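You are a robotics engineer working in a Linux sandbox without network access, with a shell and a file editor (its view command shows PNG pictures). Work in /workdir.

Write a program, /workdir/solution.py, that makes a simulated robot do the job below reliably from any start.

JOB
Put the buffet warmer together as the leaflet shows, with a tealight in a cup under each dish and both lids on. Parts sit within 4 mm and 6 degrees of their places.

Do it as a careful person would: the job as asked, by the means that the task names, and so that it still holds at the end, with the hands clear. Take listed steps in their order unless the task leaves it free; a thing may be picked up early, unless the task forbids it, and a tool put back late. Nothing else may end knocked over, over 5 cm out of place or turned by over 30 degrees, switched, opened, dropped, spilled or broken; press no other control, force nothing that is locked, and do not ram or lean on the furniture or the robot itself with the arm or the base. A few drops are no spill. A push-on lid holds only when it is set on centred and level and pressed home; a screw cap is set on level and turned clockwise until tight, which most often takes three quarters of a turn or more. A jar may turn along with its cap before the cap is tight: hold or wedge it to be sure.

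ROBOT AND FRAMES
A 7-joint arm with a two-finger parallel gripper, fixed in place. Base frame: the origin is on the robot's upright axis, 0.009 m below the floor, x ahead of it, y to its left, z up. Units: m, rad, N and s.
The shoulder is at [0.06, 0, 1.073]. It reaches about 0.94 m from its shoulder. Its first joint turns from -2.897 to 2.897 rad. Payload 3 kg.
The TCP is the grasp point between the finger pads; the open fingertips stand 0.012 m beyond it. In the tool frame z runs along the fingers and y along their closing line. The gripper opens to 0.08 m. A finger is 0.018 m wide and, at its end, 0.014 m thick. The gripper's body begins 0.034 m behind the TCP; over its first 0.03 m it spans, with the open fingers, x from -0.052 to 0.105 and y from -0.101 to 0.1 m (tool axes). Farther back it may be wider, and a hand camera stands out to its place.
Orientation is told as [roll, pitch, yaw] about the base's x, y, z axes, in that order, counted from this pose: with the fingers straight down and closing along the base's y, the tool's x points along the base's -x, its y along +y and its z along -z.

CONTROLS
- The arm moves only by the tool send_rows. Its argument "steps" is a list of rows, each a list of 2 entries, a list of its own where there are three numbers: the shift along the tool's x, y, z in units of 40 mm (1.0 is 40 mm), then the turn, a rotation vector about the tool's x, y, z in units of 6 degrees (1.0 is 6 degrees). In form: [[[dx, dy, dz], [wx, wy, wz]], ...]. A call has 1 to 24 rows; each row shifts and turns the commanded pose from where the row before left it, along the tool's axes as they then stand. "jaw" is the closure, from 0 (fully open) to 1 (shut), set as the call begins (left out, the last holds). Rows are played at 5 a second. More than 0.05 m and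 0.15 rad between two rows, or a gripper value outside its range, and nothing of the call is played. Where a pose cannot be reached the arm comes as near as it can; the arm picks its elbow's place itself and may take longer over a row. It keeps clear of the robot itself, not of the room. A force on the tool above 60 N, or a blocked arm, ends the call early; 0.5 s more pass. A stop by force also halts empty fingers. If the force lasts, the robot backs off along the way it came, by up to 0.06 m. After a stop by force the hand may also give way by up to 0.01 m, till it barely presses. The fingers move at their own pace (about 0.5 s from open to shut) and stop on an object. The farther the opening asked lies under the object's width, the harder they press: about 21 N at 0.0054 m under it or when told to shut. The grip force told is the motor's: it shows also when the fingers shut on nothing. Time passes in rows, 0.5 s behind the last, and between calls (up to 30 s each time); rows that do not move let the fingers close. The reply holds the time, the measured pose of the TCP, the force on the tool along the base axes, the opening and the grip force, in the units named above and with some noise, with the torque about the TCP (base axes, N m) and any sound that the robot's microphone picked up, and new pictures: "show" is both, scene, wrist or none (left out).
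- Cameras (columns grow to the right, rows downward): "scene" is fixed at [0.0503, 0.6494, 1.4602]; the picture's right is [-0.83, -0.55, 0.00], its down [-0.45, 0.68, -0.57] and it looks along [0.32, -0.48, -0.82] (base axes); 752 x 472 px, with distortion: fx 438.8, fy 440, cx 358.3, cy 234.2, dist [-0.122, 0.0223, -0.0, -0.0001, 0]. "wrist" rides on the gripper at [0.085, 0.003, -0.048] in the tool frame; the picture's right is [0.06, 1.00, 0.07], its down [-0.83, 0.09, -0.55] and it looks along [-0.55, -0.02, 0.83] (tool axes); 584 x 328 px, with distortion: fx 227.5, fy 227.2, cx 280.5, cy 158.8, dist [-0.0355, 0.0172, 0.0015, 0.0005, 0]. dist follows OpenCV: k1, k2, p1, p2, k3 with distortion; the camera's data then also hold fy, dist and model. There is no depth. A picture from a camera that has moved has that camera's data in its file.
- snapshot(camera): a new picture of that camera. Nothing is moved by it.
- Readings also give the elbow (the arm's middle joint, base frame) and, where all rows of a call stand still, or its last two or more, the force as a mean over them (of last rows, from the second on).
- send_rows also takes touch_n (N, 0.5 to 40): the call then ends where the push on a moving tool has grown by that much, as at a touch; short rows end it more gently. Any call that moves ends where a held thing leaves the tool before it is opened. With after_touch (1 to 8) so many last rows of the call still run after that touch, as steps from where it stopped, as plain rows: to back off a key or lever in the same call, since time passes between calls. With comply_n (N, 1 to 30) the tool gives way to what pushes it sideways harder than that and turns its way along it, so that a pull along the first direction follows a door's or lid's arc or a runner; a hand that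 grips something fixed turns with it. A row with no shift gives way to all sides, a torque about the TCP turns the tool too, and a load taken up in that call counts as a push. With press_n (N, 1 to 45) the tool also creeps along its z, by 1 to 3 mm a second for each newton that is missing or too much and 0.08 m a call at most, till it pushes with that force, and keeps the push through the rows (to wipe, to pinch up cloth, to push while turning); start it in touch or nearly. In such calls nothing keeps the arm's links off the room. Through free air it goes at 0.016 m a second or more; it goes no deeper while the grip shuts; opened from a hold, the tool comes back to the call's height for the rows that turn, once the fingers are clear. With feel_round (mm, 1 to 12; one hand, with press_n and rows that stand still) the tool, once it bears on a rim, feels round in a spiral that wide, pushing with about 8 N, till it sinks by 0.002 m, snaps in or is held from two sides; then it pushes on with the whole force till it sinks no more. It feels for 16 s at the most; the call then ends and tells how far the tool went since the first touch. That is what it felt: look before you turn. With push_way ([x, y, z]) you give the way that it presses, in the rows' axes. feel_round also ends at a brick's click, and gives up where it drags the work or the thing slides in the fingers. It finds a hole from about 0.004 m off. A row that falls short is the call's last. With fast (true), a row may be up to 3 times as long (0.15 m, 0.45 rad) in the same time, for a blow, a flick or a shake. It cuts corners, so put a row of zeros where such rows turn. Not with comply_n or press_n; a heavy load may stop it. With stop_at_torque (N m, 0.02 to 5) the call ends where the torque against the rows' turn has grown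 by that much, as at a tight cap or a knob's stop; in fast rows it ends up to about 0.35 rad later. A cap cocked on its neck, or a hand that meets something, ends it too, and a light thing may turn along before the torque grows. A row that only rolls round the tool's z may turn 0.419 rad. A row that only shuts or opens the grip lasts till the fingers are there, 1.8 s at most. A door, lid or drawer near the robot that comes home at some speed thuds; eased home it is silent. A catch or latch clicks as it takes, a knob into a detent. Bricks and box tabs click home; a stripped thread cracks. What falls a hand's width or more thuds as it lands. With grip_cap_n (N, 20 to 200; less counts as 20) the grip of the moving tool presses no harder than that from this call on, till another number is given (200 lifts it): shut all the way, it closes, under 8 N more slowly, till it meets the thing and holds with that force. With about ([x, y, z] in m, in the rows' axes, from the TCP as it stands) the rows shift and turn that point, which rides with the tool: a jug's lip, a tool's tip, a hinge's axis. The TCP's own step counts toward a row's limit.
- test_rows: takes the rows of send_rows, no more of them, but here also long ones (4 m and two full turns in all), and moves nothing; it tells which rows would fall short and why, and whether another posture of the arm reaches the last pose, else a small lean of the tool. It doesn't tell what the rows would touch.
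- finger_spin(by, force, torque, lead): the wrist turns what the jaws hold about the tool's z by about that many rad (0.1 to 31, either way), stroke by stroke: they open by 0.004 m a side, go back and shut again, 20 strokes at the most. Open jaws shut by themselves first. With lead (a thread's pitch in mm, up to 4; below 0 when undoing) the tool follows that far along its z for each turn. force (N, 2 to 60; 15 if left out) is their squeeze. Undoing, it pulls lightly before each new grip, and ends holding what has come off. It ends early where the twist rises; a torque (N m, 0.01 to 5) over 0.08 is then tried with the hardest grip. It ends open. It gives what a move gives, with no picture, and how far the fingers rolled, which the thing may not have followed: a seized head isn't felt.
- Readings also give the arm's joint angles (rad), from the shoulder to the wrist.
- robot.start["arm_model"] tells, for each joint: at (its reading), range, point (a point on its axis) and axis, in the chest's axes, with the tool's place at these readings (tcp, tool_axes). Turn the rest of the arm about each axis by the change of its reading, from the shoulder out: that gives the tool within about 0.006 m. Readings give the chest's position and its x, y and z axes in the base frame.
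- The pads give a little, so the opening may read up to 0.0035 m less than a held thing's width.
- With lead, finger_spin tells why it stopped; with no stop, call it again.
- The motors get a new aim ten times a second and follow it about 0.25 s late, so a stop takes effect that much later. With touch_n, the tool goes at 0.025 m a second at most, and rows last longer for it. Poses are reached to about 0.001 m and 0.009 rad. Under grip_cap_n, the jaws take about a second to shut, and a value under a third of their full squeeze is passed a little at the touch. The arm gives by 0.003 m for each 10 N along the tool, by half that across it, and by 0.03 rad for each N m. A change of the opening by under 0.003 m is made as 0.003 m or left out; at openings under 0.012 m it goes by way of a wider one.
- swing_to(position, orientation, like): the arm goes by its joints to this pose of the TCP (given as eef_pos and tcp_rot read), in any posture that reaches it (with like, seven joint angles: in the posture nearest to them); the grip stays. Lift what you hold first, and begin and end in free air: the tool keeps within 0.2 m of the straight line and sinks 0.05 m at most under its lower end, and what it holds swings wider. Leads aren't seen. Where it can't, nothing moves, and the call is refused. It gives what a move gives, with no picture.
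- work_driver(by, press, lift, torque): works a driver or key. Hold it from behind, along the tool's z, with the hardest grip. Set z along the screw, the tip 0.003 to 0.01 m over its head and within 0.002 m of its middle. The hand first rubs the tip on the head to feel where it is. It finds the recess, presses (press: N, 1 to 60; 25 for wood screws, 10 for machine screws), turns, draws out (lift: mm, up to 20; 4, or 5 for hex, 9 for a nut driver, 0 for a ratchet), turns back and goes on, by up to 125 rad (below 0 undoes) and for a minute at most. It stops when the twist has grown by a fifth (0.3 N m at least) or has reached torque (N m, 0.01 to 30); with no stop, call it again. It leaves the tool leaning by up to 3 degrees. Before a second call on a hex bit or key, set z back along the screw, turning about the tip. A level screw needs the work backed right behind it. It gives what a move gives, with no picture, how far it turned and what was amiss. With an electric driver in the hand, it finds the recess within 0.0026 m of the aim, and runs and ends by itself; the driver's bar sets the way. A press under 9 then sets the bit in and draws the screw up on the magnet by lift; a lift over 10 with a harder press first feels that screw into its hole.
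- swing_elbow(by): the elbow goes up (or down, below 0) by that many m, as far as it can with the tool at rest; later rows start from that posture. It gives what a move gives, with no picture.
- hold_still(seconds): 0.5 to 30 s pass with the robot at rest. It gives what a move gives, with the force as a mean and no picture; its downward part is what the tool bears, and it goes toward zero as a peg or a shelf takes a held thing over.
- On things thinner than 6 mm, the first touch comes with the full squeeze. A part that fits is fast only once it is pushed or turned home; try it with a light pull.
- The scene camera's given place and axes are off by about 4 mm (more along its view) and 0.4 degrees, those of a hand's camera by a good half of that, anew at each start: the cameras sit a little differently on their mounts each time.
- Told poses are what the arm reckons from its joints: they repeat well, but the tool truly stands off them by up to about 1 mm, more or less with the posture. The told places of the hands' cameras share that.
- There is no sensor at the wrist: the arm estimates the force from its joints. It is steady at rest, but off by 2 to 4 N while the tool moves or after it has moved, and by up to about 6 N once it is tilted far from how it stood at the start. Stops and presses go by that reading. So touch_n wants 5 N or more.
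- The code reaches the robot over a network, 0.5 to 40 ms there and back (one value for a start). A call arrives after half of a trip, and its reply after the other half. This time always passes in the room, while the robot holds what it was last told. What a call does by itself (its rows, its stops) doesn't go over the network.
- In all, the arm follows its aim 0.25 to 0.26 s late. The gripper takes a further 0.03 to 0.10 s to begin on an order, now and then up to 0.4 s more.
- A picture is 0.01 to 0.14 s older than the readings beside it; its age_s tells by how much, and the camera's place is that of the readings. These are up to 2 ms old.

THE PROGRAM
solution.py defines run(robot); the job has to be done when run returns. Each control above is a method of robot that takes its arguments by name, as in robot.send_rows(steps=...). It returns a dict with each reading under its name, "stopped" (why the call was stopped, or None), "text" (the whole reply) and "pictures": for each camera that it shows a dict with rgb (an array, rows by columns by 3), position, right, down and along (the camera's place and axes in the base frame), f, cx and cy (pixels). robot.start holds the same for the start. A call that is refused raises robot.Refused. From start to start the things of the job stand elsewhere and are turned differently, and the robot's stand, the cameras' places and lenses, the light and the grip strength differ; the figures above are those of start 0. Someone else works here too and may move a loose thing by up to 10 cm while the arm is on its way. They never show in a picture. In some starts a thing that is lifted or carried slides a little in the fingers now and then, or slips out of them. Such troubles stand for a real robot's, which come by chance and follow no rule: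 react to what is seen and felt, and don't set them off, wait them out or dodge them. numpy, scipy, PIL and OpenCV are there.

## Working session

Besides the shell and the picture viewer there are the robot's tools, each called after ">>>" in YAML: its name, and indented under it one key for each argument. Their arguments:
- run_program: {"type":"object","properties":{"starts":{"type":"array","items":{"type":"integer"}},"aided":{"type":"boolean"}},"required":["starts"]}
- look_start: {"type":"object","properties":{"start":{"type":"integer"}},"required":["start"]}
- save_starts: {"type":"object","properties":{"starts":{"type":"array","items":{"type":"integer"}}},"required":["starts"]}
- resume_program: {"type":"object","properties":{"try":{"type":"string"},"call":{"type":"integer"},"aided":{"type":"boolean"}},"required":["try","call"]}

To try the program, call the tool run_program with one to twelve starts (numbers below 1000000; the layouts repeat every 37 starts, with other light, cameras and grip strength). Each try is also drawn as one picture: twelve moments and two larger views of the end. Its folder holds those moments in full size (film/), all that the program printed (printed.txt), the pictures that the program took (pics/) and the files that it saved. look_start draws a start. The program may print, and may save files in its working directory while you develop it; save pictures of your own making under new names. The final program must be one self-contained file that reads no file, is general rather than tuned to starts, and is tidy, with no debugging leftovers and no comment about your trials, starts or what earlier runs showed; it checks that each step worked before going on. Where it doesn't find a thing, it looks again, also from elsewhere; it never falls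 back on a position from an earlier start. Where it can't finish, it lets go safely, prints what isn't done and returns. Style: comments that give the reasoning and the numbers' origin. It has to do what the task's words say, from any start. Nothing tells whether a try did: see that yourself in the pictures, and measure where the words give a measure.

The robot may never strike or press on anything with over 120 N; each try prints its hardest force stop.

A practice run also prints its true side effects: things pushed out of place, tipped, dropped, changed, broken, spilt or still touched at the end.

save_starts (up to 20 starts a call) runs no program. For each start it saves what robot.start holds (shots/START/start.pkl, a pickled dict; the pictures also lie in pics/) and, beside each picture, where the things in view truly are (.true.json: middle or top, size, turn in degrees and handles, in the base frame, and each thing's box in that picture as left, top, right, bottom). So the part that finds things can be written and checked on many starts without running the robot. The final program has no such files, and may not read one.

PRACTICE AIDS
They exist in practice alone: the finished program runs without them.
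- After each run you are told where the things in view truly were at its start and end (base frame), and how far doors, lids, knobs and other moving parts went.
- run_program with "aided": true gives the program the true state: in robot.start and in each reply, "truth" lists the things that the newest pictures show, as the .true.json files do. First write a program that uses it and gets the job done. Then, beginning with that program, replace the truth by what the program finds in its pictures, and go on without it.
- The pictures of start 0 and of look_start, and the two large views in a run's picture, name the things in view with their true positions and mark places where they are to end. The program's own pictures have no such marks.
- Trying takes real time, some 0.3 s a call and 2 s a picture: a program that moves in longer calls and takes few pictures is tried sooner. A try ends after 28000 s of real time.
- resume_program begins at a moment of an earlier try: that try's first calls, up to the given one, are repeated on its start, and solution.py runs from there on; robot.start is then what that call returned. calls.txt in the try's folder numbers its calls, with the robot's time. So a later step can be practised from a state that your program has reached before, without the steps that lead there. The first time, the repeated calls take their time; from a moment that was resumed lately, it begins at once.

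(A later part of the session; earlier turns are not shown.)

```bash
cd /workdir/dev; cat src/40_arm.py src/50_plan.py
```

```text
# --------------------------------------------------------------------- arm

DOWN = np.diag([-1.0, 1.0, -1.0])       # the tool's axes at roll, pitch and yaw 0
ROW_SHIFT, ROW_TURN, ROWS_PER_CALL = 0.04, np.radians(6), 24
STILL = [[0, 0, 0], [0, 0, 0]]
FULL_OPENING = 0.08


class Setback(Exception):
    """A step did not go as planned; it may be tried again."""


def hand_pose(p, yaw, lean=0.0, roll=0.0):
    """The hand with its camera looking along `yaw`; `lean` points the fingers that way too."""
    return Pose(p, turn(yaw * Z) @ turn(roll * X) @ turn(-lean * Y) @ DOWN)


def split_turn(R):
    """The yaw of an upright hand and the shortest tilt from it to R, in that hand's axes."""
    axis = np.cross(-Z, R[:, 2])
    tilt = unit(axis) * np.arctan2(norm(axis), -R[2, 2])
    plumb = turn(-tilt) @ R
    return bearing(-plumb[:, 0]), tilt @ plumb


def shortfall(room, least, ample):
    """A cost for having less room than is ample; infinite below the least."""
    return np.inf if room < least else max(0.0, (ample - room) / (ample - least)) ** 2


class Arm:
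    """Moves the tool along straight lines and keeps the latest readings."""

    def __init__(self, robot):
        self.robot = robot
        model = robot.start["arm_model"]
        point, axis = np.array(model["point"]), unit(model["axis"])
        self.limits = np.array(model["range"])
        self.shoulder = point[1] + robot.start["chest position"]
        upper, fore, hand = point[3] - point[1], point[5] - point[3], model["tcp"] - point[5]
        self.links = norm(upper), norm(fore)
        self.cranks = np.arccos(unit(upper) @ axis[2]), np.arccos(unit(fore) @ axis[4])
        self.wrist = hand @ axis[6], norm(np.cross(hand, axis[6]))
        self.load_width = 0.0   # the opening on what is held
        self.take(robot.start)
        self.camera = self.pose.inv() @ robot.start["pictures"]["wrist"]["position"]

    def take(self, reply):
        self.reply = reply
        self.pose = Pose(reply["eef_pos"], Rotation.from_euler("xyz", reply["tcp_rot"]).as_matrix() @ DOWN)
        self.force = np.array(reply["contact_force"], float)
        self.opening = reply["gripper_width"]
        self.joints = np.array(reply["joint angles"], float)

    def posture(self, pose):
        """Joint angles for a pose, with the elbow straight up, and how much reach is left."""
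        (upper, fore), z = self.links, pose.R[:, 2]
        forearm = unit((pose.p - self.shoulder) * (1, 1, 0))
        # The wrist is cranked toward the forearm, whose direction in turn depends on the wrist.
        for _ in range(8):
            crank = unit(forearm - z * (forearm @ z))
            wrist = pose.p - self.wrist[0] * z - self.wrist[1] * crank - self.shoulder
            span, out = norm(wrist), heading(bearing(wrist))
            bend = np.arccos(np.clip((span ** 2 - upper ** 2 - fore ** 2) / (2 * upper * fore), -1, 1))
            q2 = (np.arccos(wrist[2] / span) - self.cranks[0]
                  - np.arctan2(fore * np.sin(bend), upper + fore * np.cos(bend)))
            q4 = bend + sum(self.cranks)
            forearm = out * np.sin(q2 + q4) + Z * np.cos(q2 + q4)
        hinge, level = unit(np.cross(forearm, z)), np.cross(Z, out)
        q5 = np.arctan2(np.cross(level, hinge) @ forearm, level @ hinge)
        q7 = np.arctan2(np.cross(hinge, pose.R[:, 1]) @ z, hinge @ pose.R[:, 1])
        middle = self.limits[6].mean()
        q = np.array([bearing(wrist), q2, 0, q4, q5, np.arccos(forearm @ z), middle + wrap(q7 - middle)])
        return q, upper + fore - span

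    def strain(self, pose):
        """A cost for poses near the arm's limits; infinite for those beyond them."""
        q, spare = self.posture(pose)
        to_stop = np.minimum(q - self.limits[:, 0], self.limits[:, 1] - q).min()
        # Joints 5 and 7 line up where joint 6 is 0; near there the wrist may flip over.
        return (shortfall(spare, 2 * MM, 14 * MM) + shortfall(to_stop, 0.08, 0.3)
                + shortfall(q[5], 0.15, 0.35) + shortfall(1.5 - abs(q[4]), 0, 0.6)
                + shortfall(-pose.R[2, 2], 0.3, 0.55))

    def wrist_balls(self, pose):
        """The middles of the balls that the wrist may fill; the forearm joins it from one side.

        The arm picks its elbow's place itself. That swings the forearm by up to 0.3 rad, and the
        wrist round the tool by the more, the nearer forearm and tool are to one line.
        """
        q, _ = self.posture(pose)
        play = np.arctan2(0.3, np.sin(q[5]))
        hinge = np.array([(self.wrist[1], side, -self.wrist[0]) for side in (0, 0.04, 0.08)])
        return np.vstack([pose @ Pose(R=turn((swing - q[6]) * Z)) @ hinge for swing in (-play, 0, play)])

    def drawn_in(self, pose):
        """The pose, shifted toward the arm's axis until 15 mm of reach are left."""
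        lack = max(0, 15 * MM - self.posture(pose)[1])
        return pose.shifted(-lack * unit((pose.p - self.shoulder) * (1, 1, 0)))

    def spin(self, pose):
        """The hand's yaw, counted so that the last joint need not pass its stop."""
        middle = bearing(pose.p - self.shoulder) - self.limits[6].mean()
        return middle + wrap(split_turn(pose.R)[0] - middle)

    def between(self, a, b, stride=0.04, twist=0.12):
        """Poses from a (left out) to b, at most a stride and a twist apart."""
        yaws = self.spin(a), self.spin(b)
        tilts = split_turn(a.R)[1], split_turn(b.R)[1]
        swing = np.hypot(yaws[1] - yaws[0], norm(tilts[1] - tilts[0]))
        count = int(np.ceil(max(norm(b.p - a.p) / stride, swing / twist, 1e-6)))
        way = [Pose(a.p + s * (b.p - a.p),
                    turn((yaws[0] + s * (yaws[1] - yaws[0])) * Z) @ DOWN
                    @ turn(tilts[0] + s * (tilts[1] - tilts[0])))
               for s in np.arange(1, count) / count]
        # Turning a leaning hand swings the wrist about, perhaps farther out than at either end.
        return [self.drawn_in(pose) if swing > 0.2 else pose for pose in way] + [b]

    def play(self, poses, rest=1, show=None, **options):
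        """Run through these poses, one a row. Returns why the arm stopped early, or None."""
        rows = []
        for a, b in zip([self.pose] + poses, poses):
            step = a.inv() @ b
            rows.append([(step.p / ROW_SHIFT).tolist(), (rotvec(step.R) / ROW_TURN).tolist()])
        rows += [STILL] * rest
        while rows:
            steps, rows = rows[:ROWS_PER_CALL], rows[ROWS_PER_CALL:]
            if show and not rows:
                options["show"] = show
            self.take(self.robot.send_rows(steps=steps, **options))
            if self.reply["stopped"]:
                break
        return self.reply["stopped"]

    def move(self, *goals, stride=0.04, twist=0.12, **options):
        poses = []
        for a, b in zip((self.pose,) + goals, goals):
            poses += self.between(a, b, stride, twist)
        return self.play(poses, **options)

    def has_lost_load(self):
        # A panel that has slid to the very tips still reads two thirds of its width.
        return self.load_width > 0 and self.opening < 0.45 * self.load_width

    def check_hold(self):
        if self.has_lost_load():
            raise Setback("the part slipped out of the fingers")

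    def go(self, goal, **options):
        """A move through free air: it has to arrive, and with its load."""
        if norm(goal.p - self.pose.p) > 2 * MM or norm(rotvec(goal.R @ self.pose.R.T)) > 0.02:
            stopped = self.move(goal, **options)
            self.check_hold()
            # At full stretch the arm may fall a little short without having met anything.
            if norm(goal.p - self.pose.p) > (6 * MM if stopped else 20 * MM):
                raise Setback("the hand met something" if stopped else "the hand's aim is out of reach")

    def settle(self, goal, point):
        """Bring a point that rides with the hand to within 0.4 mm of where the goal puts it.

        The joints stick until their aim is about 1 mm or 0.009 rad ahead, so the error is fed
        back a few times, and turns below that are made up for by shifting.
        """
        local = goal.inv() @ point
        for _ in range(5):
            error = point - self.pose @ local
            askew = norm(rotvec(goal.R @ self.pose.R.T)) > 0.008
            if not askew and norm(error * (1, 1, 0.5)) < 0.4 * MM:
                break
            if self.move(goal if askew else self.pose.shifted(error), stride=0.01):
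                break

    def unwind(self):
        """Swing back to the usual posture if the wrist has flipped over."""
        usual = self.posture(self.pose)[0]
        if self.strain(self.pose) < np.inf and norm((self.joints - usual)[4:]) > 1.8:
            angles = Rotation.from_matrix(self.pose.R @ DOWN).as_euler("xyz")
            self.take(self.robot.swing_to(position=self.pose.p.tolist(), orientation=angles.tolist(),
                                          like=usual.tolist()))

    def grip(self, opening, rest=3, **options):
        self.play([], rest, jaw=float(np.clip(1 - opening / FULL_OPENING, 0, 1)), **options)



# ---------------------------------------------------------------- planning

# The leaflet's steps. `places` are the seats in the carrier's frame (mm), `entry` is how far a
# part sinks into its seat, and `ledge` how high above its foot the fingertips have to stay to
# clear the carrier by 2 mm: fingers that rest on it would drag it along as they open.
Step = namedtuple("Step", "name count carrier places yaw entry ledge")
STEPS = {step.name: step for step in (
    Step("cup", 2, "base", ((57, 0, 9), (-57, 0, 9)), 0, 4, 5),
    Step("tealight", 2, "cup", ((0, 0, 3.8),), 0, 12, 13),
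    Step("panel", 2, "base", ((122, 0, 8.7), (-122, 0, 8.7)), np.pi / 2, 18, 20),
    Step("frame", 1, "base", ((0, 0, 107.2),), 0, 10, 0),
    Step("dish", 2, "frame", ((57, 0, -44.6), (-57, 0, -44.6)), 0, 47, 49),
    Step("lid", 2, "dish", ((0, 0, 43.7),), 0, 6, 8),
)}

# The hand's body stays over the height of the boards everywhere, and a load over that of the holders.
BOARD, HOLDERS = 8 * MM, 24 * MM
WRIST_RADIUS = 50 * MM

# `hand` is the tool's pose in the part's frame.
Grip = namedtuple("Grip", "hand width opening cost")
# `tilt` is the turn from upright with which the part arrives, if one move cannot quite right it.
Plan = namedtuple("Plan", "part grip seat tilt cost")
TILT_COST = 8       # per radian; a cost of 1 stands for a tight or awkward, but workable move


class Seat(namedtuple("Seat", "carrier place")):
    """A place on a carrier. It moves with that, but is always taken to be level."""

    @property
    def pose(self):
        return upright(self.carrier.pose.p, self.carrier.pose.yaw) @ self.place


def finger_boxes(opening):
    """Lower and upper corners of boxes around a finger, in tool axes with y taken unsigned."""
    boxes = [((-9, 0, -4), (9, 14, 12)), ((-10, 8, -10), (10, 18, -4)),
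             ((-10, 12, -16), (10, 22, -10)), ((-11, 12, -34), (11, 26, -16))]
    return np.array(boxes) * MM + opening / 2 * Y


def body_boxes(camera):
    """The gripper's body in three tiers, the wrist, the block on its back, the stalk and the camera."""
    fixed = [((-21, 0, -50), (21, 102, -34)), ((-26, 0, -70), (26, 102, -50)),
             ((-32, 0, -105), (32, 102, -70)), ((-46, 0, -250), (46, 46, -102)),
             ((-52, 0, -84), (-30, 16, -44)), ((30, 0, -95), (80, 10, -62))]
    housing = np.array([((-10, 0, -30), (12, 21, 4)), ((12, 0, -30), (23, 21, -5))])
    return np.vstack([np.array(fixed) * MM, housing * MM + camera * (1, 0, 1)])


def distances(points, hand, boxes):
    """How near the points come to each of these boxes of the hand."""
    local = hand.inv() @ points
    local[:, 1] = np.abs(local[:, 1])
    gaps = np.maximum(boxes[:, 0] - local[:, None], local[:, None] - boxes[:, 1])
    return norm(np.maximum(gaps, 0)).min(0, initial=1.0)


def tightness(gaps):
    """A cost for small gaps beside the fingers; steep under 2.5 mm, which sight and arm may use up."""
    return shortfall(gaps.min(), 0.5 * MM, 6 * MM) + sum(2 * shortfall(gap, 0.5 * MM, 2.5 * MM) for gap in gaps)


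def hull_points(boxes):
    """Points on the lower faces of these boxes, on both sides of the hand."""
    points = np.vstack([lattice(np.linspace(a[0], b[0], 4), np.linspace(a[1], b[1], 4), b[2])
                        for a, b in boxes / MM])
    return np.vstack([points, points * (1, -1, 1)])


def tip_points(opening):
    reach = opening / 2 + 14 * MM
    return np.array(list(product((-9 * MM, 9 * MM), (-reach, 0, reach), (12 * MM,))))


def holds(name):
    """Where a part can be held: the fingertips' place (mm), the hand's yaw, the width and a cost."""
    around, both = np.radians(np.arange(0, 360, 10)), (0, np.pi)

    def across(width, *depths):
        # The pads are 18 mm wide, so they still cover the diameter from 6 mm off it.
        return [(off * heading(yaw) + z * Z, yaw, width, cost + abs(off) / 12)
                for yaw, off, (z, cost) in product(around, (0, -6, 6), depths)]

    if name == "cup":           # as deep as the surface under it allows, or else by its wall
        walls = [(22.5 * heading(yaw + side + np.pi / 2) + 5 * Z, yaw, 4.5, 0.7) for yaw in around for side in both]
        return across(48, (2.5, 0)) + walls
    if name == "tealight":      # the tips must stay above the cup's rim, so it falls the last 4 mm
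        return across(38, (10, 0), (15, 1.5))
    if name == "lid":
        return [((0, 0, 18), yaw, 23, 0) for yaw in around]
    if name == "panel":         # between the tabs; less deep where the other panel stands close
        return [((x, 0, z), yaw, 3, cost + abs(x) / 20) for yaw in both for x in (0, -10, 10)
                for z, cost in ((69, 0), (76, 0.1), (82, 0.4), (86, 1))]
    if name == "frame":         # across a handle, where the pads bear its weight without twisting
        return [((x, 0, 6), yaw + np.pi / 2, 8, 0) for yaw in both for x in (-136, 136)]
    # A dish is pinched across its rim, which is 13 mm wide with the wall.
    rims = [(48, 0, np.pi / 2), (-48, 0, np.pi / 2), (0, 56.5, 0), (0, -56.5, 0)]
    return [((x, y, 41.5), yaw + along, 13, abs(y) / 200) for yaw in both for x, y, along in rims]


def standing_grips(part):
    """Leaning gains reach or room but costs accuracy."""
    for (tips, yaw, width, cost), lean in product(holds(part.name), np.radians(np.arange(-40, 41, 5))):
        centre = (np.array(tips) * part.scale + (12 * np.cos(lean) + 9 * abs(np.sin(lean))) * Z) * MM
        yield hand_pose(centre, yaw, lean), width, cost + 2.5 * abs(lean)


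def tab_grips(part):
    """A fallen panel is wider than the jaws, so the pads' corners take it across a tab.

    With the hand leaning out over the tab by 45 degrees, as much the other way stands it up.
    """
    face = np.copysign(1, part.pose.R[2, 1]) * Y
    shoulder = Pose(PANEL[2] * MM * part.scale * Z, np.column_stack([Z, np.cross(face, Z), face]))
    pad = lattice(np.linspace(-9, 9, 73), 0, np.linspace(0, 12, 49))
    leans = np.radians((50, 45, 40, 35, 30, 0, -20, -40))
    for side, yaw, out, below in product((-1, 1), (0, np.pi), leans, (0.7, 1.5, 2.5, 4)):
        hand = hand_pose(side * TAB[0] * MM * part.scale * Y, yaw, -out * np.cos(yaw))
        # The pads go as far below it as they can with a light press, and stay a millimetre from its body.
        hand = hand.shifted(-((hand @ pad)[:, 2].min() + (PANEL[1] + below) * MM) * Z)
        low = (hand @ pad)[(hand @ pad)[:, 2] < (PANEL[1] + 1) * MM]
        yield shoulder @ hand.shifted((1.2 * MM - low[:, 0].min()) * X), 2 * TAB[1], 5.5 - below


def tilts(part, hand):
    """The turns from upright with which a part can arrive in this grip, the smallest first.

    Low over a seat, the hand can lean 40 degrees toward its camera and 64 the other way.
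    """
    lean = np.arctan2(-hand.R[2, 0], -hand.R[2, 2])
    limits = np.radians((40, 35, 30, 20, 0))
    rests = set(lean - np.clip(lean, -1.6 * limits, limits)) if is_overturned(part) else [0]
    return [rest * hand.R[:, 1] for rest in sorted(rests, key=abs)]


def is_overturned(part):
    return not part.shape.period and part.pose.tilt > 0.7


def righting_grips(part):
    """Grips across a level diameter of an overturned cup or tealight, about which the hand turns it."""
    axis, lowest = part.pose.R[:, 2], part.foot()
    for yaw, lean in product(np.radians(np.arange(0, 360, 10)), np.radians(np.arange(-60, 41, 5))):
        hand = hand_pose(part.middle(), yaw, lean)
        skew = hand.R[:, 1] @ axis
        if abs(skew) < 0.15:
            hand = hand.turned(skew * np.cross(axis, hand.R[:, 1])) @ Pose(-7 * MM * Z)
            sunk = lowest + 1.5 * MM - (hand @ tip_points(0))[:, 2].min()
            hand = part.pose.inv() @ hand.shifted(max(0, sunk) * Z)
            yield hand, np.ptp(part.shape.skin[:, 0]) / MM, TILT_COST * norm(tilts(part, hand)[0])


def grips(part):
    """All grips of a part, the plainest first, each with the jaws 14 or 6 mm wider than the part."""
    ways = list(righting_grips(part) if is_overturned(part) else standing_grips(part))
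    if part.name == "panel" and part.pose.tilt > 0.5:
        ways += tab_grips(part)
    return sorted((Grip(hand, width * MM * part.scale, (width * part.scale + spare) * MM, cost + (14 - spare) / 20)
                   for hand, width, cost in ways for spare in (14, 6)), key=lambda grip: grip.cost)


def release(part, hand, width, tilt):
    """Where, counted from its seat, a part has to be let go because it or the fingertips can go no lower."""
    pose = Pose().turned(tilt, part.pose.inv() @ part.middle())
    fall = max(-part.moved_to(pose).foot(), 0,
               STEPS[part.name].ledge * MM * part.scale - (pose @ hand @ tip_points(width))[:, 2].min())
    if part.name != "dish":
        return pose.shifted(fall * Z)
    # Swinging out of the pinch, a dish would jolt the frame sideways; so its far rim rests first.
    out = unit(hand.p * (1, 1, 0)).round()
    near_rim, far_rim = ((side * out * FLANGE[:3] + FLANGE[3] * Z) * MM * part.scale for side in (1, -1))
    return Pose().turned(np.cross(out, Z) * fall / norm(near_rim - far_rim), far_rim)


class Planner:
    """Chooses grips and heights of travel that keep the hand clear of all but the part in question."""

    def __init__(self, scene, part=None):
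        self.arm, self.table = scene.arm, scene.table
        obstacles = scene.others(part) + scene.fixtures
        self.points = np.vstack([other.skin() for other in obstacles] + [np.zeros((0, 3))])
        self.plates = [(other.pose.inv(), np.array(half[:3]) * MM * other.scale) for other in obstacles
                       for name, half in (("base", BASE_HALF), ("board", BOARD_HALF)) if other.name == name]
        self.body = body_boxes(self.arm.camera)
        self.hull = hull_points(self.body)

    def headroom(self, points):
        """How high the points are over the table, or over a plate that they come within 2 mm of."""
        ground = np.full(len(points), self.table)
        for into, size in self.plates:
            ground[(np.abs(into @ points)[:, :2] < size[:2] + 2 * MM).all(1)] = self.table + size[2]
        return (points[:, 2] - ground).min()

    def cost(self, hand, opening, bound, fingers_up=0.0):
        """How tight and awkward a pose of the hand is. The count is given up at the bound."""
        near = self.points[norm(self.points - hand @ (-0.1 * Z)) < 0.17]
        terms = (
            lambda: 0.06 * (self.arm.spin(hand) - bearing(hand.p - self.arm.shoulder)) ** 2,
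            lambda: 3 * shortfall(self.headroom(hand @ tip_points(opening)), -2 * MM, 1.5 * MM),
            lambda: 2 * shortfall((hand @ self.hull)[:, 2].min() - self.table - BOARD, 1.5 * MM, 20 * MM),
            lambda: 2 * shortfall(distances(near, hand, self.body).min(), 2 * MM, 12 * MM),
            lambda: tightness(distances(near, hand.shifted(fingers_up * Z), finger_boxes(opening))),
            lambda: self.arm.strain(hand),
            lambda: 2 * shortfall(self.cloud.query(self.arm.wrist_balls(hand))[0].min() - WRIST_RADIUS, 0, 20 * MM))
        total = 0.0
        for term in terms:
            total += term()
            if total >= bound:
                return np.inf
        return total

    def best(self, part, seats, tried=(), bound=np.inf, given=None):
        """The cheapest way, if any, to put the part on one of the seats: in the given grip, or one not yet tried."""
        best = None
        period = part.shape.period or np.pi / 6
        seats = [Seat(carrier, place @ upright((0, 0, 0), yaw))
                 for carrier, place in seats for yaw in np.arange(0, 6.28, period)]
        for grip in [given] if given else grips(part):
            if grip.cost >= bound:
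                break
            hand = part.pose @ grip.hand
            # A tilted part is best taken across its level diameter.
            cost = grip.cost + 2 * abs(hand.R[2, 1])
            cost += sum(norm(hand.p - old.p) < 0.015 and abs(hand.R[:, 1] @ old.R[:, 1]) > 0.8 for old in tried)
            cost += self.cost(hand, grip.opening, bound - cost)
            options = tilts(part, grip.hand) if cost < bound else []
            for tilt in options:
                landing = release(part, grip.hand, grip.width, tilt) @ grip.hand
                for seat in seats:
                    total = cost + TILT_COST * (norm(tilt) - norm(options[0]))
                    total += self.cost(seat.pose @ landing, grip.width + 10 * MM, bound - total, 7 * MM)
                    if total < bound and self.can_carry(hand, seat.pose @ landing):
                        best, bound = Plan(part, grip, seat, tilt, total), total
        return best

    def lay_byes(self, panel, board, seats):
        """The best ways to lay a panel across the empty holders, to stand it up in a seat from there."""
        costs = {}
        for yaw in np.radians(np.arange(0, 360, 15)):
            lying = Pose(np.array([0, PANEL[2] / 2, PANEL[1]]) * MM * panel.scale, turn(np.pi / 2 * X))
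            place = Seat(board, upright(np.array(HOLDERS_TOP) * MM * board.scale, yaw) @ lying)
            plan = self.best(panel.moved_to(place.pose), seats, bound=min(costs.values(), default=np.inf) + 1)
            if plan:
                costs[place] = plan.cost
        return [place for place, cost in costs.items() if cost < min(costs.values()) + 1]

    def can_carry(self, a, b):
        height = max(a.p[2], b.p[2]) + 0.1
        way = self.arm.between(a.at_height(height), b.at_height(height), 0.1, 0.4)
        return all(self.arm.strain(pose) < np.inf for pose in way)

    def travel_height(self, a, b, load=np.zeros((0, 3))):
        """The least height of the tool at which it and its load pass 25 mm over everything."""
        riders = np.vstack([self.hull, tip_points(self.arm.opening), load])
        height = self.table
        for pose in [a] + self.arm.between(a, b, 0.02, 0.1):
            points = np.vstack([pose @ riders, self.arm.wrist_balls(pose) - WRIST_RADIUS * Z])
            under = np.full(len(points), self.table + HOLDERS)
            pairs = cKDTree(points[:, :2]).sparse_distance_matrix(self.plan_view, 0.03, output_type="ndarray")
            np.maximum.at(under, pairs["i"], self.points[pairs["j"], 2])
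            height = max(height, np.max(under - points[:, 2]) + pose.p[2] + 25 * MM)
        return height

    @cached_property
    def cloud(self):
        return cKDTree(self.points)

    @cached_property
    def plan_view(self):
        return cKDTree(self.points[:, :2])
```

```bash
cd /workdir/dev; cat src/20_vision.py; cat x_log.py
```

```text
# ------------------------------------------------------------------ seeing

# Lightness and two colour differences. The steel frame is often as light as the table,
# so colour counts for more than it would in plain RGB.
OPPONENT = np.array([[0.33, 0.34, 0.33], [1.0, -1.0, 0.0], [0.3, 0.3, -0.6]], np.float32)


class Mount:
    """How a camera truly sits against its told pose, in the camera's own axes."""

    def __init__(self, doubt_m, doubt_rad):
        self.error = np.zeros(6)
        self.doubt = np.repeat([doubt_m, doubt_rad], 3)


class View:
    """A picture with its camera. `hiders` are what rode with the hand when it was taken."""

    def __init__(self, picture, mount, hiders=()):
        self.rgb = np.asarray(picture["rgb"], np.uint8)
        self.image = cv2.GaussianBlur(self.rgb.astype(np.float32) @ OPPONENT.T, (0, 0), 0.6)
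        axes = np.column_stack([picture["right"], picture["down"], picture["along"]])
        self.told = Pose(picture["position"], Rotation.from_matrix(axes).as_matrix())
        self.focal = np.array([picture["f"], picture.get("fy", picture["f"])])
        self.centre = np.array([picture["cx"], picture["cy"]])
        self.dist = np.array(picture.get("dist", np.zeros(5)), float)
        self.size = np.array(self.rgb.shape[1::-1])
        self.mount = mount
        self.hiders = list(hiders)

    @property
    def pose(self):
        return self.told @ Pose(self.mount.error[:3], turn(self.mount.error[3:]))

    def project(self, points):
        """Pixels of these points; far outside the picture for what the lens cannot see."""
        local = self.pose.inv() @ points
        depth = np.maximum(local[..., 2], 1e-4)
        x, y = local[..., 0] / depth, local[..., 1] / depth
        r2 = x * x + y * y
        k1, k2, p1, p2, k3 = self.dist
        gain = 1 + r2 * (k1 + r2 * (k2 + r2 * k3))
        bent = np.stack([x * gain + 2 * p1 * x * y + p2 * (r2 + 2 * x * x),
                         y * gain + 2 * p2 * x * y + p1 * (r2 + 2 * y * y)], -1)
        # Well beyond the picture's corners the distortion formula folds back.
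        bent[r2 > 1.5 * np.sum((self.size / 2 / self.focal) ** 2)] = -9
        return bent * self.focal + self.centre

    def inside(self, pixels, border=2):
        return ((pixels >= border) & (pixels <= self.size - 1 - border)).all(-1)

    def sample(self, pixels, image=None, mode=cv2.INTER_LINEAR):
        image = self.image if image is None else image
        return cv2.remap(image, pixels.astype(np.float32), None, mode, borderMode=cv2.BORDER_REPLICATE)

    @cached_property
    def cues(self):
        """For each pixel: the edge through it (a complex number at twice its angle) and darkness."""
        slope = (cv2.Sobel(self.image, -1, 1, 0) + 1j * cv2.Sobel(self.image, -1, 0, 1)) / 4
        light = self.image[..., 0]
        edge = np.sum(slope ** 2, -1) / (light + 30) ** 2
        # Faint and strong edges count alike, down to twice the grain's slope of about 0.015.
        edge /= cv2.GaussianBlur(np.abs(edge), (0, 0), 1.5) + 0.03 ** 2
        dark = np.clip(2 - 2.5 * self.rgb.max(-1) / np.percentile(self.rgb.max(-1), 70), -0.5, 0.5)
        return cv2.GaussianBlur(np.dstack([edge.real, edge.imag, dark]).astype(np.float32), (0, 0), 1.1)


class Sighting:
    """The edge samples of one part that one view shows, and the edges found beside them."""

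    def __init__(self, part, view, others):
        self.part, self.view = part, view
        edges, R, eye = part.shape.edges, part.pose.R, view.pose.p
        points = part.pose @ (edges[:, :3] * part.scale)
        face, side = edges[:, 6:9] @ R.T, edges[:, 9:12] @ R.T
        face_seen = np.sum(face * (eye - points), 1) > 0
        side_seen = np.sum(side * (eye - points), 1) > 0
        close_up = (face_seen | side_seen) & (norm(part.middle() - eye) < 0.145)
        keep = np.choose(edges[:, 13].astype(int), (face_seen, face_seen != side_seen, close_up))
        keep = np.flatnonzero(keep & view.inside(view.project(points), 4))
        keep = keep[~part.blocks(points[keep], eye, -0.2 * MM)]
        for other in list(others) + view.hiders:
            if other is not part and len(keep):
                keep = keep[~other.blocks(points[keep], eye, 1.5 * MM)]
        self.index = keep
        self.shade = edges[keep, 12].copy()
        # Beyond a silhouette lies the way of both normals; beyond a crease, that of the side.
        self.outward = edges[keep, 9:12] + edges[keep, 6:9] * (face_seen != side_seen)[keep, None]
        rays = unit(points[keep] - eye)
        self.on_dark = np.zeros(len(keep), bool)
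        for other in others:
            if other is not part and other.name in ("panel", "base") and len(keep):
                self.on_dark |= other.blocks(points[keep], points[keep] + 0.4 * rays, 1.5 * MM)
        self.on_dark &= self.shade < 0
        self.shade[self.on_dark] = 0

    def points(self):
        return self.part.pose @ (self.part.shape.edges[self.index, :3] * self.part.scale)

    def match(self, reach):
        """Look up to `reach` pixels to each side of every sample for the edge that it stands for."""
        view, points, R = self.view, self.points(), self.part.pose.R
        pixels = view.project(points)
        along = view.project(points + 1e-4 * self.part.shape.edges[self.index, 3:6] @ R.T) - pixels
        # An edge that points at the camera is crowded into few pixels and counts for less.
        self.worth = np.clip(norm(along) * 50 / 4, 0.05, 1)
        along = unit(along)
        # The true edges are rounded, so from close by they may lie 0.6 mm off the model's.
        self.slack = np.maximum(0.9, 0.6 * MM * view.focal[0] / norm(points - view.pose.p))
        across = along[:, ::-1] * (1, -1)
        outward = view.project(points + 1e-4 * self.outward @ R.T) - pixels
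        across *= np.where(np.sum(across * outward, 1) < 0, -1, 1)[:, None]
        steps = np.arange(-reach - 1, reach + 1.01, 0.5)
        line = pixels[:, None] + steps[:, None] * across[:, None]
        profile = sum(view.sample(line + k * along[:, None], mode=cv2.INTER_CUBIC) for k in (-1.3, 0, 1.3)) / 3
        slope = profile[:, 2:] - profile[:, :-2]
        strength = norm(slope) / (profile[..., 0].mean(1, keepdims=True) + 30)
        strength[slope[..., 0] * self.shade[:, None] > 0] = 0
        left, mid, right = strength[:, :-2], strength[:, 1:-1], strength[:, 2:]
        steps = steps[2:-2]
        merit = np.sqrt(np.minimum(mid, 0.1)) * np.exp(-0.5 * (steps / (0.8 * reach)) ** 2)
        merit[(mid < left) | (mid <= right)] = 0
        best = np.arange(len(mid)), merit.argmax(1)
        a, b, c = left[best], mid[best], right[best]
        self.miss = steps[best[1]] + 0.25 * np.clip((c - a) / (2 * b - a - c + 1e-9), -1, 1)
        self.strength = np.where(merit[best] > 0, b, 0)
        self.across = across
        self.found = pixels + self.miss[:, None] * across
        # Grain makes slopes of about 0.01 a pixel; true edges reach 0.03 and more.
        self.sure = np.clip((self.strength - 0.008) / 0.022, 0, 1)

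    def votes(self):
        """How much each sample counts, and how much of that the picture confirms."""
        self.match(2.5)
        worth = self.worth * np.where(self.on_dark, 0.3, 1)
        return worth, worth * self.sure * np.clip(1.5 - np.abs(self.miss) / self.slack, 0, 1)

    def residuals(self):
        """Pixels by which each sample misses its edge, and their change with its place."""
        points = self.points()
        pixels = self.view.project(points[:, None] + 1e-5 * np.vstack([np.zeros(3), np.eye(3)]))
        miss = np.sum((pixels - self.found[:, None]) * self.across[:, None], -1)
        return points, miss[:, 0], (miss[:, 1:] - miss[:, :1]) / 1e-5


def sight(parts, views, others):
    found = [Sighting(part, view, others) for part in parts for view in views]
    return [s for s in found if len(s.index) >= 6]


def fit(parts, views, others, doubt, reaches=(5, 4, 3, 2, 1.5), about=None, calibrate=False):
    """Move the parts so that their edges lie on those in the views (Gauss-Newton).

    `doubt` holds how far each of the six coordinates may be off at the outset: shift and turn
    in base axes, or in the frame `about`. With `calibrate`, the parts' common size and the
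    camera's mounting are fitted along with them.
    """
    count, mount = 6 * len(parts), views[0].mount
    stiffness = np.r_[np.resize(doubt, count), 0.05, mount.doubt] ** -2.0
    drift = np.r_[np.zeros(count + 1), mount.error]
    size = count + 7 if calibrate else count
    for k, reach in enumerate(reaches):
        if k % 2 == 0:
            sightings = sight(parts, views, others)
        for s in sightings:
            s.match(reach)
        for _ in range(2):
            normal, pull = np.diag(stiffness), stiffness * drift
            for s in sightings:
                points, miss, slope = s.residuals()
                pivot, eye = about or Pose(s.part.pose.p), s.view.pose
                arm = points - pivot.p
                jacobian = np.hstack([slope @ pivot.R, np.cross(arm, slope) @ pivot.R,
                                      np.sum(slope * arm, 1, keepdims=True),
                                      -slope @ eye.R, -np.cross(points - eye.p, slope) @ eye.R])
                # Edges are found to about half a pixel; strays fade out by the square.
                weight = s.sure * s.worth / (1 + (miss / (0.2 * reach ** 1.7 + 0.3)) ** 2) ** 2 / 0.5 ** 2
                where = np.r_[6 * parts.index(s.part) + np.arange(6), count + np.arange(7)]
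                normal[np.ix_(where, where)] += jacobian.T @ (jacobian * weight[:, None])
                pull[where] += jacobian.T @ (weight * miss)
            step = -np.linalg.solve(normal[:size, :size], pull[:size])
            drift[:size] += step
            for part, move in zip(parts, step[:count].reshape(-1, 6)):
                pivot = about or Pose(part.pose.p)
                part.pose = part.pose.turned(pivot.R @ move[3:], pivot.p).shifted(pivot.R @ move[:3])
                part.scale *= 1 + (step[count] if calibrate else 0)
            mount.error = drift[count + 1:].copy()


def support(part, views, others):
    """The share of the part's visible edges that the views confirm; None if too few are in sight.

    Dark, light and plain edges count alike, so that a dish cannot pass for a lid without a knob.
    """
    hits, total = np.zeros((2, 3))
    for s in sight([part], views, others):
        worth, confirmed = s.votes()
        group = part.shape.edges[s.index, 12].astype(int) + 1
        hits += np.bincount(group, confirmed, 3)
        total += np.bincount(group, worth, 3)
    if total.sum() < 12:
        return None
    return float(np.average(hits / (total + 1), weights=np.minimum(total, 20)))


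def weakest_support(part, views, others):
    """The support along the direction in space that has least of it.

    Straight edges in the room can bear out the long sides of an outline, but not its ends;
    and a chance match in a single view bears out no depth.
    """
    hits, total = np.zeros((3, 3)), 4 * np.eye(3)
    for s in sight([part], views, others):
        worth, confirmed = s.votes()
        ways = unit(s.residuals()[2])
        hits += ways.T * confirmed @ ways
        total += ways.T * worth @ ways
    return eigh(hits, total)[0][0]


def locate(part, views, others, doubt, about=None, also=()):
    """The best fit of a part near its pose, or `also` near these, and the support for it.

    Rims have two edges a few millimetres apart, and a fit may take one for the other. So unless
    it is plainly right it is begun anew from either side, and has to do clearly better there.
    """
    about = about or upright(part.pose.p, part.pose.yaw)
    # Starts that move no edge by a millimetre, 50 mm from the pivot, would end the same.
    nudges = 0.75 * np.diag(doubt)[doubt * np.repeat([1, 0.05], 3) > MM]
    best, pose = 0.0, part.pose
    starts = [about @ Pose(nudge[:3], turn(nudge[3:])) @ about.inv() @ part.pose for nudge in (*nudges, *-nudges)]
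    for start in (part.pose, *starts, *also):
        trial = part.moved_to(start)
        fit([trial], views, others, doubt, about=about)
        share = support(trial, views, others)
        if share is None and start is part.pose and not also:
            return part.pose, None
        if (share or 0) > best + 0.04:
            best, pose = share, trial.pose
        if best > 0.85:
            break
    return pose, best


def relief(part, views, others):
    """How deep the darkest mark on a round part's top is, in the view that shows it best."""
    radius, height = part.shape.skin.max(0)[1:] * part.scale
    disc = lattice(np.arange(-15, 16), np.arange(-15, 16), 0) / (20 * MM)
    disc = disc[norm(disc) < 0.75]
    points = part.pose @ (disc * radius + height * Z)
    smooth = np.polynomial.polynomial.polyvander2d(disc[:, 0], disc[:, 1], (2, 2))
    depths = []
    for view in views:
        eye, pixels = view.pose.p, view.project(points)
        if (unit(eye - points[0]) @ part.pose.R[:, 2] > 0.4 and view.inside(pixels).all()
                and not any(other.blocks(points, eye, MM).any() for other in others + view.hiders)):
            light = view.sample(pixels[None], cv2.GaussianBlur(view.image[..., 0], (0, 0), 0.7))[0]
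            marks = smooth @ np.linalg.lstsq(smooth, light, rcond=None)[0] - light
            depths.append(marks.max() / (light.mean() + 10))
    # A wick or a cup's inside gives about 0.15, a bare foot 0.02; an unseen end counts as neither.
    return max(depths, default=0.05)


def true_way_up(part, views, others):
    """The outline of a cup or tealight is the same either way up, but its foot is bare."""
    flipped = part.moved_to(part.pose.turned(np.pi * part.pose.R[:, 0], part.middle()))
    return max(part, flipped, key=lambda guess: relief(guess, views, others)).pose


# ---- dev logging
import sys,pickle,time,traceback
np.set_printoptions(suppress=True,linewidth=200,precision=4)
NAMES={'warmer base':'base','top frame':'frame','side panel':'panel','burner cup':'cup','tealight':'tealight','small steel dish':'dish','small steel lid':'lid'}
LOG=[]; EV=[]; TXT=[]
def note(*a): TXT.append('%3d '%(len(LOG)-1)+' '.join(str(x) for x in a))
def strip(r): return {**r,'pictures':{k:{a:b for a,b in p.items() if a!='rgb'} for k,p in r.get('pictures',{}).items()}}
def mm(v): return (np.asarray(v)*1000).round(1).tolist()
def dump(p): return (p.name,p.pose.p,p.pose.R,p.scale)
def vs_truth(p):
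    T=[t for t in (LOG[-1][2].get('truth') or []) if NAMES.get(t['name'])==p.name]
    if not T: return ''
    t=min(T,key=lambda t:norm(t['centre']-p.middle())); return 'err %s tilt %.1f/%d'%(mm(p.middle()-t['centre']),np.degrees(p.pose.tilt),t['tilt'])
class Spy:
    def __init__(s,r): s.r=r; s.start=r.start; s.Refused=r.Refused; LOG.append(('start',{},strip(r.start)))
    def __getattr__(s,n):
        def f(**k):
            r=getattr(s.r,n)(**k); LOG.append((n,k,strip(r)))
            if r['stopped'] or n!='send_rows': note('  ',n,(r['stopped'] or '')[:70],r['eef_pos'],r['contact_force'],r['gripper_width'])
            return r
        return f
def wrap_method(cls,name):
    def deco(f):
        old=getattr(cls,name); setattr(cls,name,lambda s,*a,**k:f(old,s,*a,**k))
    return deco
@wrap_method(Scene,'picture')
def _(old,s):
    v=old(s); v.n=len(LOG)-1; return v
@wrap_method(Scene,'track')
def _(old,s,p,V,*a,**k):
    b=dump(p); sh=old(s,p,V,*a,**k); EV.append(('track',[v.n for v in V],b,dump(p),[dump(q) for q in s.others(p)],s.mount.error,a,sh))
    if sh is not None and (sys._getframe(2).f_code.co_name!='review' or sh<.65 or norm(p.pose.p-b[1])>.002): note('track',p.name,len(V),'%.2f'%sh,mm(p.pose.p-b[1]),vs_truth(p))
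    return sh
@wrap_method(Scene,'survey')
def _(old,s):
    old(s); EV.append(('survey',[0],dump(s.base),dump(s.base),[dump(q) for q in s.loose],s.mount.error)); note('survey',mm(s.mount.error),'scale %.4f table %.4f'%(s.scale,s.table),[n for n in KIT if s.missing(n)])
@wrap_method(Scene,'take_stock')
def _(old,s,*a):
    note('STOCK'); EV.append(('stock',len(LOG),a,[dump(q) for q in s.placed],[dump(q) for q in s.loose],s.mount.error)); K=s.parts; t=time.process_time(); old(s,*a); note('stock: missing',[n for n in KIT if s.missing(n)],[(p.name,vs_truth(p)) for p in s.parts if p not in K],'%.0fs'%(time.process_time()-t))
@wrap_method(Builder,'grasp')
def _(old,s,plan,*a):
    h=plan.part.pose@plan.grip.hand
    note('PICK',plan.part.name,'cost %.2f'%plan.cost,mm(plan.grip.hand.p),'lean',np.degrees(split_turn(plan.grip.hand.R)[1]).round(),'q',s.arm.posture(h)[0].round(2),plan.seat and (plan.seat.carrier.name,round(np.degrees(norm(plan.tilt))))); r=old(s,plan,*a); note('  held',s.arm.opening,s.arm.reply['grasp_force'],s.arm.joints); return r
@wrap_method(Builder,'see_hold')
def _(old,s,*a):
    p=s.held; b=s.hold; r=old(s,*a); d=s.hold@b.inv(); EV.append(('hand',[len(LOG)-1],dump(p.moved_to(s.arm.pose@b)),dump(p),[dump(q) for q in s.scene.others(p)],s.scene.mount.error))
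    note('  in hand',p.name,s.share and round(s.share,2),mm(d.p),np.degrees(rotvec(d.R)).round(1),'foot',mm(s.hold.p-b.p),s.arm.opening,vs_truth(p),'before',vs_truth(p.moved_to(s.arm.pose@b))); return r
@wrap_method(Builder,'accept')
def _(old,s,p):
    for seat in s.free_seats(p.name):
        seat=seat.pose
        if norm(seat.p-p.pose.p)<.03: note('  seat',p.name,mm(seat.R.T@(p.middle()-p.moved_to(seat).middle())),'tilt %.1f yaw %.1f'%(np.degrees(p.pose.tilt),np.degrees(wrap(p.pose.yaw-seat.yaw,np.pi))))
    return old(s,p)
@wrap_method(Builder,'is_down')
def _(old,s,g):
    r=old(s,g); note('  down',r,mm((s.arm.pose@s.hold).p-g.p),s.arm.force); return r
_run=run; _print=print
def print(*a): note(*a); _print(len(LOG)-1,*a)
def judge(spy):
    T=spy.send_rows(steps=[STILL],show='both').get('truth')
    if not T: return
    B=[t for l in LOG for t in l[2].get('truth') or [] if t['name']=='warmer base'][-1]
    b=upright([*B['centre'][:2],B['foot_top_z'][0]],np.radians(B['yaw'])); sc=[t['size'][0]/.28 for l in LOG for t in l[2].get('truth') or [] if t['name']=='top frame'][0]
    out=[]
    for nm,x in (('cup',57),('tealight',57),('panel',122),('frame',0),('dish',57),('lid',57)):
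        for l in LOG[::-1]:
            ts=[t for t in l[2].get('truth') or [] if NAMES.get(t['name'])==nm]
            if len(ts)>=KIT[nm]: break
        ds=[((b.inv()@t['centre'])*1000,t['tilt']) for t in ts]
        out.append(nm[0]+' '+' '.join('%.0f,%.0f,z%.0f'%(d[0]-np.sign(d[0])*x*sc,d[1],d[2]/sc)+('t%d'%tl if tl else '') for d,tl in ds))
    print('|'.join(out))
def run(robot):
    t=time.process_time(); spy=Spy(robot)
    try: _run(spy); judge(spy)
    except Exception: _print(traceback.format_exc()[-700:])
    note('cpu',time.process_time()-t); pickle.dump((LOG,EV),open('log.pkl','wb')); open('notes.txt','w').write('\n'.join(TXT)+'\n')
```

```bash
cd /workdir/runs/028_start74; ls; cut -c1-190 notes.txt | awk '$1>=165 && $1<=345' | head -90
```

```text
calls.txt
film
film.png
log.pkl
notes.txt
pics
printed.txt
solution.py
169 track tealight 2 0.89 [-0.0, 0.0, 0.1] err [-0.8, -0.7, -0.2] tilt 0.8/0
169 PICK tealight cost 0.36 [0.0, 0.0, 22.7] lean [ 0. -5.  0.] q [ 0.14  1.05  0.    1.2   0.11  0.89 -1.32] ('cup', 0)
173 track tealight 1 0.91 [-0.4, -0.1, -0.0] err [-1.3, -0.8, -0.2] tilt 0.8/0
181   held 0.0366 22.5 [ 0.295  1.056 -0.229  1.203  0.375  0.904 -1.442]
183   in hand tealight 0.85 [-0.5, 0.0, -0.3] [ 0.1 -0.3 -0. ] foot [-0.6, -0.0, -0.3] 0.0366 err [-0.1, -0.7, 0.0] tilt 0.6/0 before err [-0.2, -1.2, -0.3] tilt 0.6/0
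185    send_rows stopped in row 11: the held thing left the tool; the commanded pose is [0.7366, 0.344, 0.9123] [-0.4, 1.0, 0.9] 0.0111
185 Setback: the part slipped out of the fingers.
187 STOCK
195 track tealight 4 0.21 [0.0, 0.0, 0.0] err [-7.9, 61.3, 140.2] tilt 0.2/180
195 stock: missing [] [('tealight', 'err [-0.4, -1.0, -1.7] tilt 0.4/180')] 3s
200 track tealight 2 0.93 [0.0, 0.0, -0.1] err [-0.5, -1.0, -1.2] tilt 179.1/180
200 PICK tealight cost 16.25 [-1.6, -1.8, 5.0] lean [ -0. 160.   0.] q [ 0.44  0.98  0.    1.39 -0.51  0.73  1.69] ('cup', 112)
204 track tealight 1 0.77 [0.9, -1.1, 0.0] err [0.4, -2.1, -1.2] tilt 179.1/180
209   held 0.0366 22.8 [ 1.007  1.185 -0.75   1.382  0.51   0.74   1.164]
211   in hand tealight 0.94 [1.3, 0.2, -1.5] [ 0.2 -1.4 -0. ] foot [1.4, 0.3, -1.6] 0.0366 err [-0.1, -1.0, -0.4] tilt 178.4/180 before err [0.8, -2.3, -1.4] tilt 179.3/180
216   in hand tealight 0.95 [-0.1, -0.1, 0.2] [ 0.2  0.  -0. ] foot [-0.1, -0.1, 0.2] 0.0366 err [0.4, -1.1, 0.1] tilt 111.9/110 before err [0.3, -1.1, 0.3] tilt 111.9/110
231 track tealight 2 0.57 [-1.8, 0.1, -4.2] err [-1.0, -2.2, 3.7] tilt 99.6/90
231 track tealight 2 0.86 [1.7, 2.0, -5.7] err [0.6, -0.6, -0.6] tilt 92.4/90
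231   seat tealight [0.2, 0.2, 6.8] tilt 92.4 yaw 45.4
231 Setback: the tealight does not yet sit right.
233 STOCK
241 track tealight 4 0.50 [0.0, 0.0, 0.0] err [0.6, -0.6, -0.6] tilt 92.4/90
264 stock: missing ['tealight'] [] 54s
264 Setback: no tealight is in sight.
266 STOCK
298 stock: missing ['tealight'] [] 46s
298 Setback: no tealight is in sight.
300 STOCK
331 track tealight 4 0.63 [0.3, 0.6, 0.4] err [0.6, -0.8, -3.9] tilt 7.1/90
331 stock: missing [] [('tealight', 'err [0.6, -0.8, -3.9] tilt 7.1/90')] 55s
336 track tealight 2 0.56 [-0.5, -1.4, -1.1] err [0.5, -1.3, -5.1] tilt 7.0/90
336 track tealight 2 0.57 [0.3, -0.1, -0.6] err [0.9, -1.4, -5.7] tilt 7.0/90
336   seat tealight [0.1, -0.4, 1.6] tilt 7.0 yaw 0.3
336 PICK tealight cost 0.57 [0.0, 0.0, 21.9] lean [0. 0. 0.] q [0.51 1.2  0.   0.86 0.08 1.17 0.05] ('cup', 0)
340 track tealight 1 0.40 [0.0, 0.0, 0.0] err [0.9, -1.4, -5.7] tilt 7.0/90
340 Setback: the tealight has been moved.
342 STOCK
```

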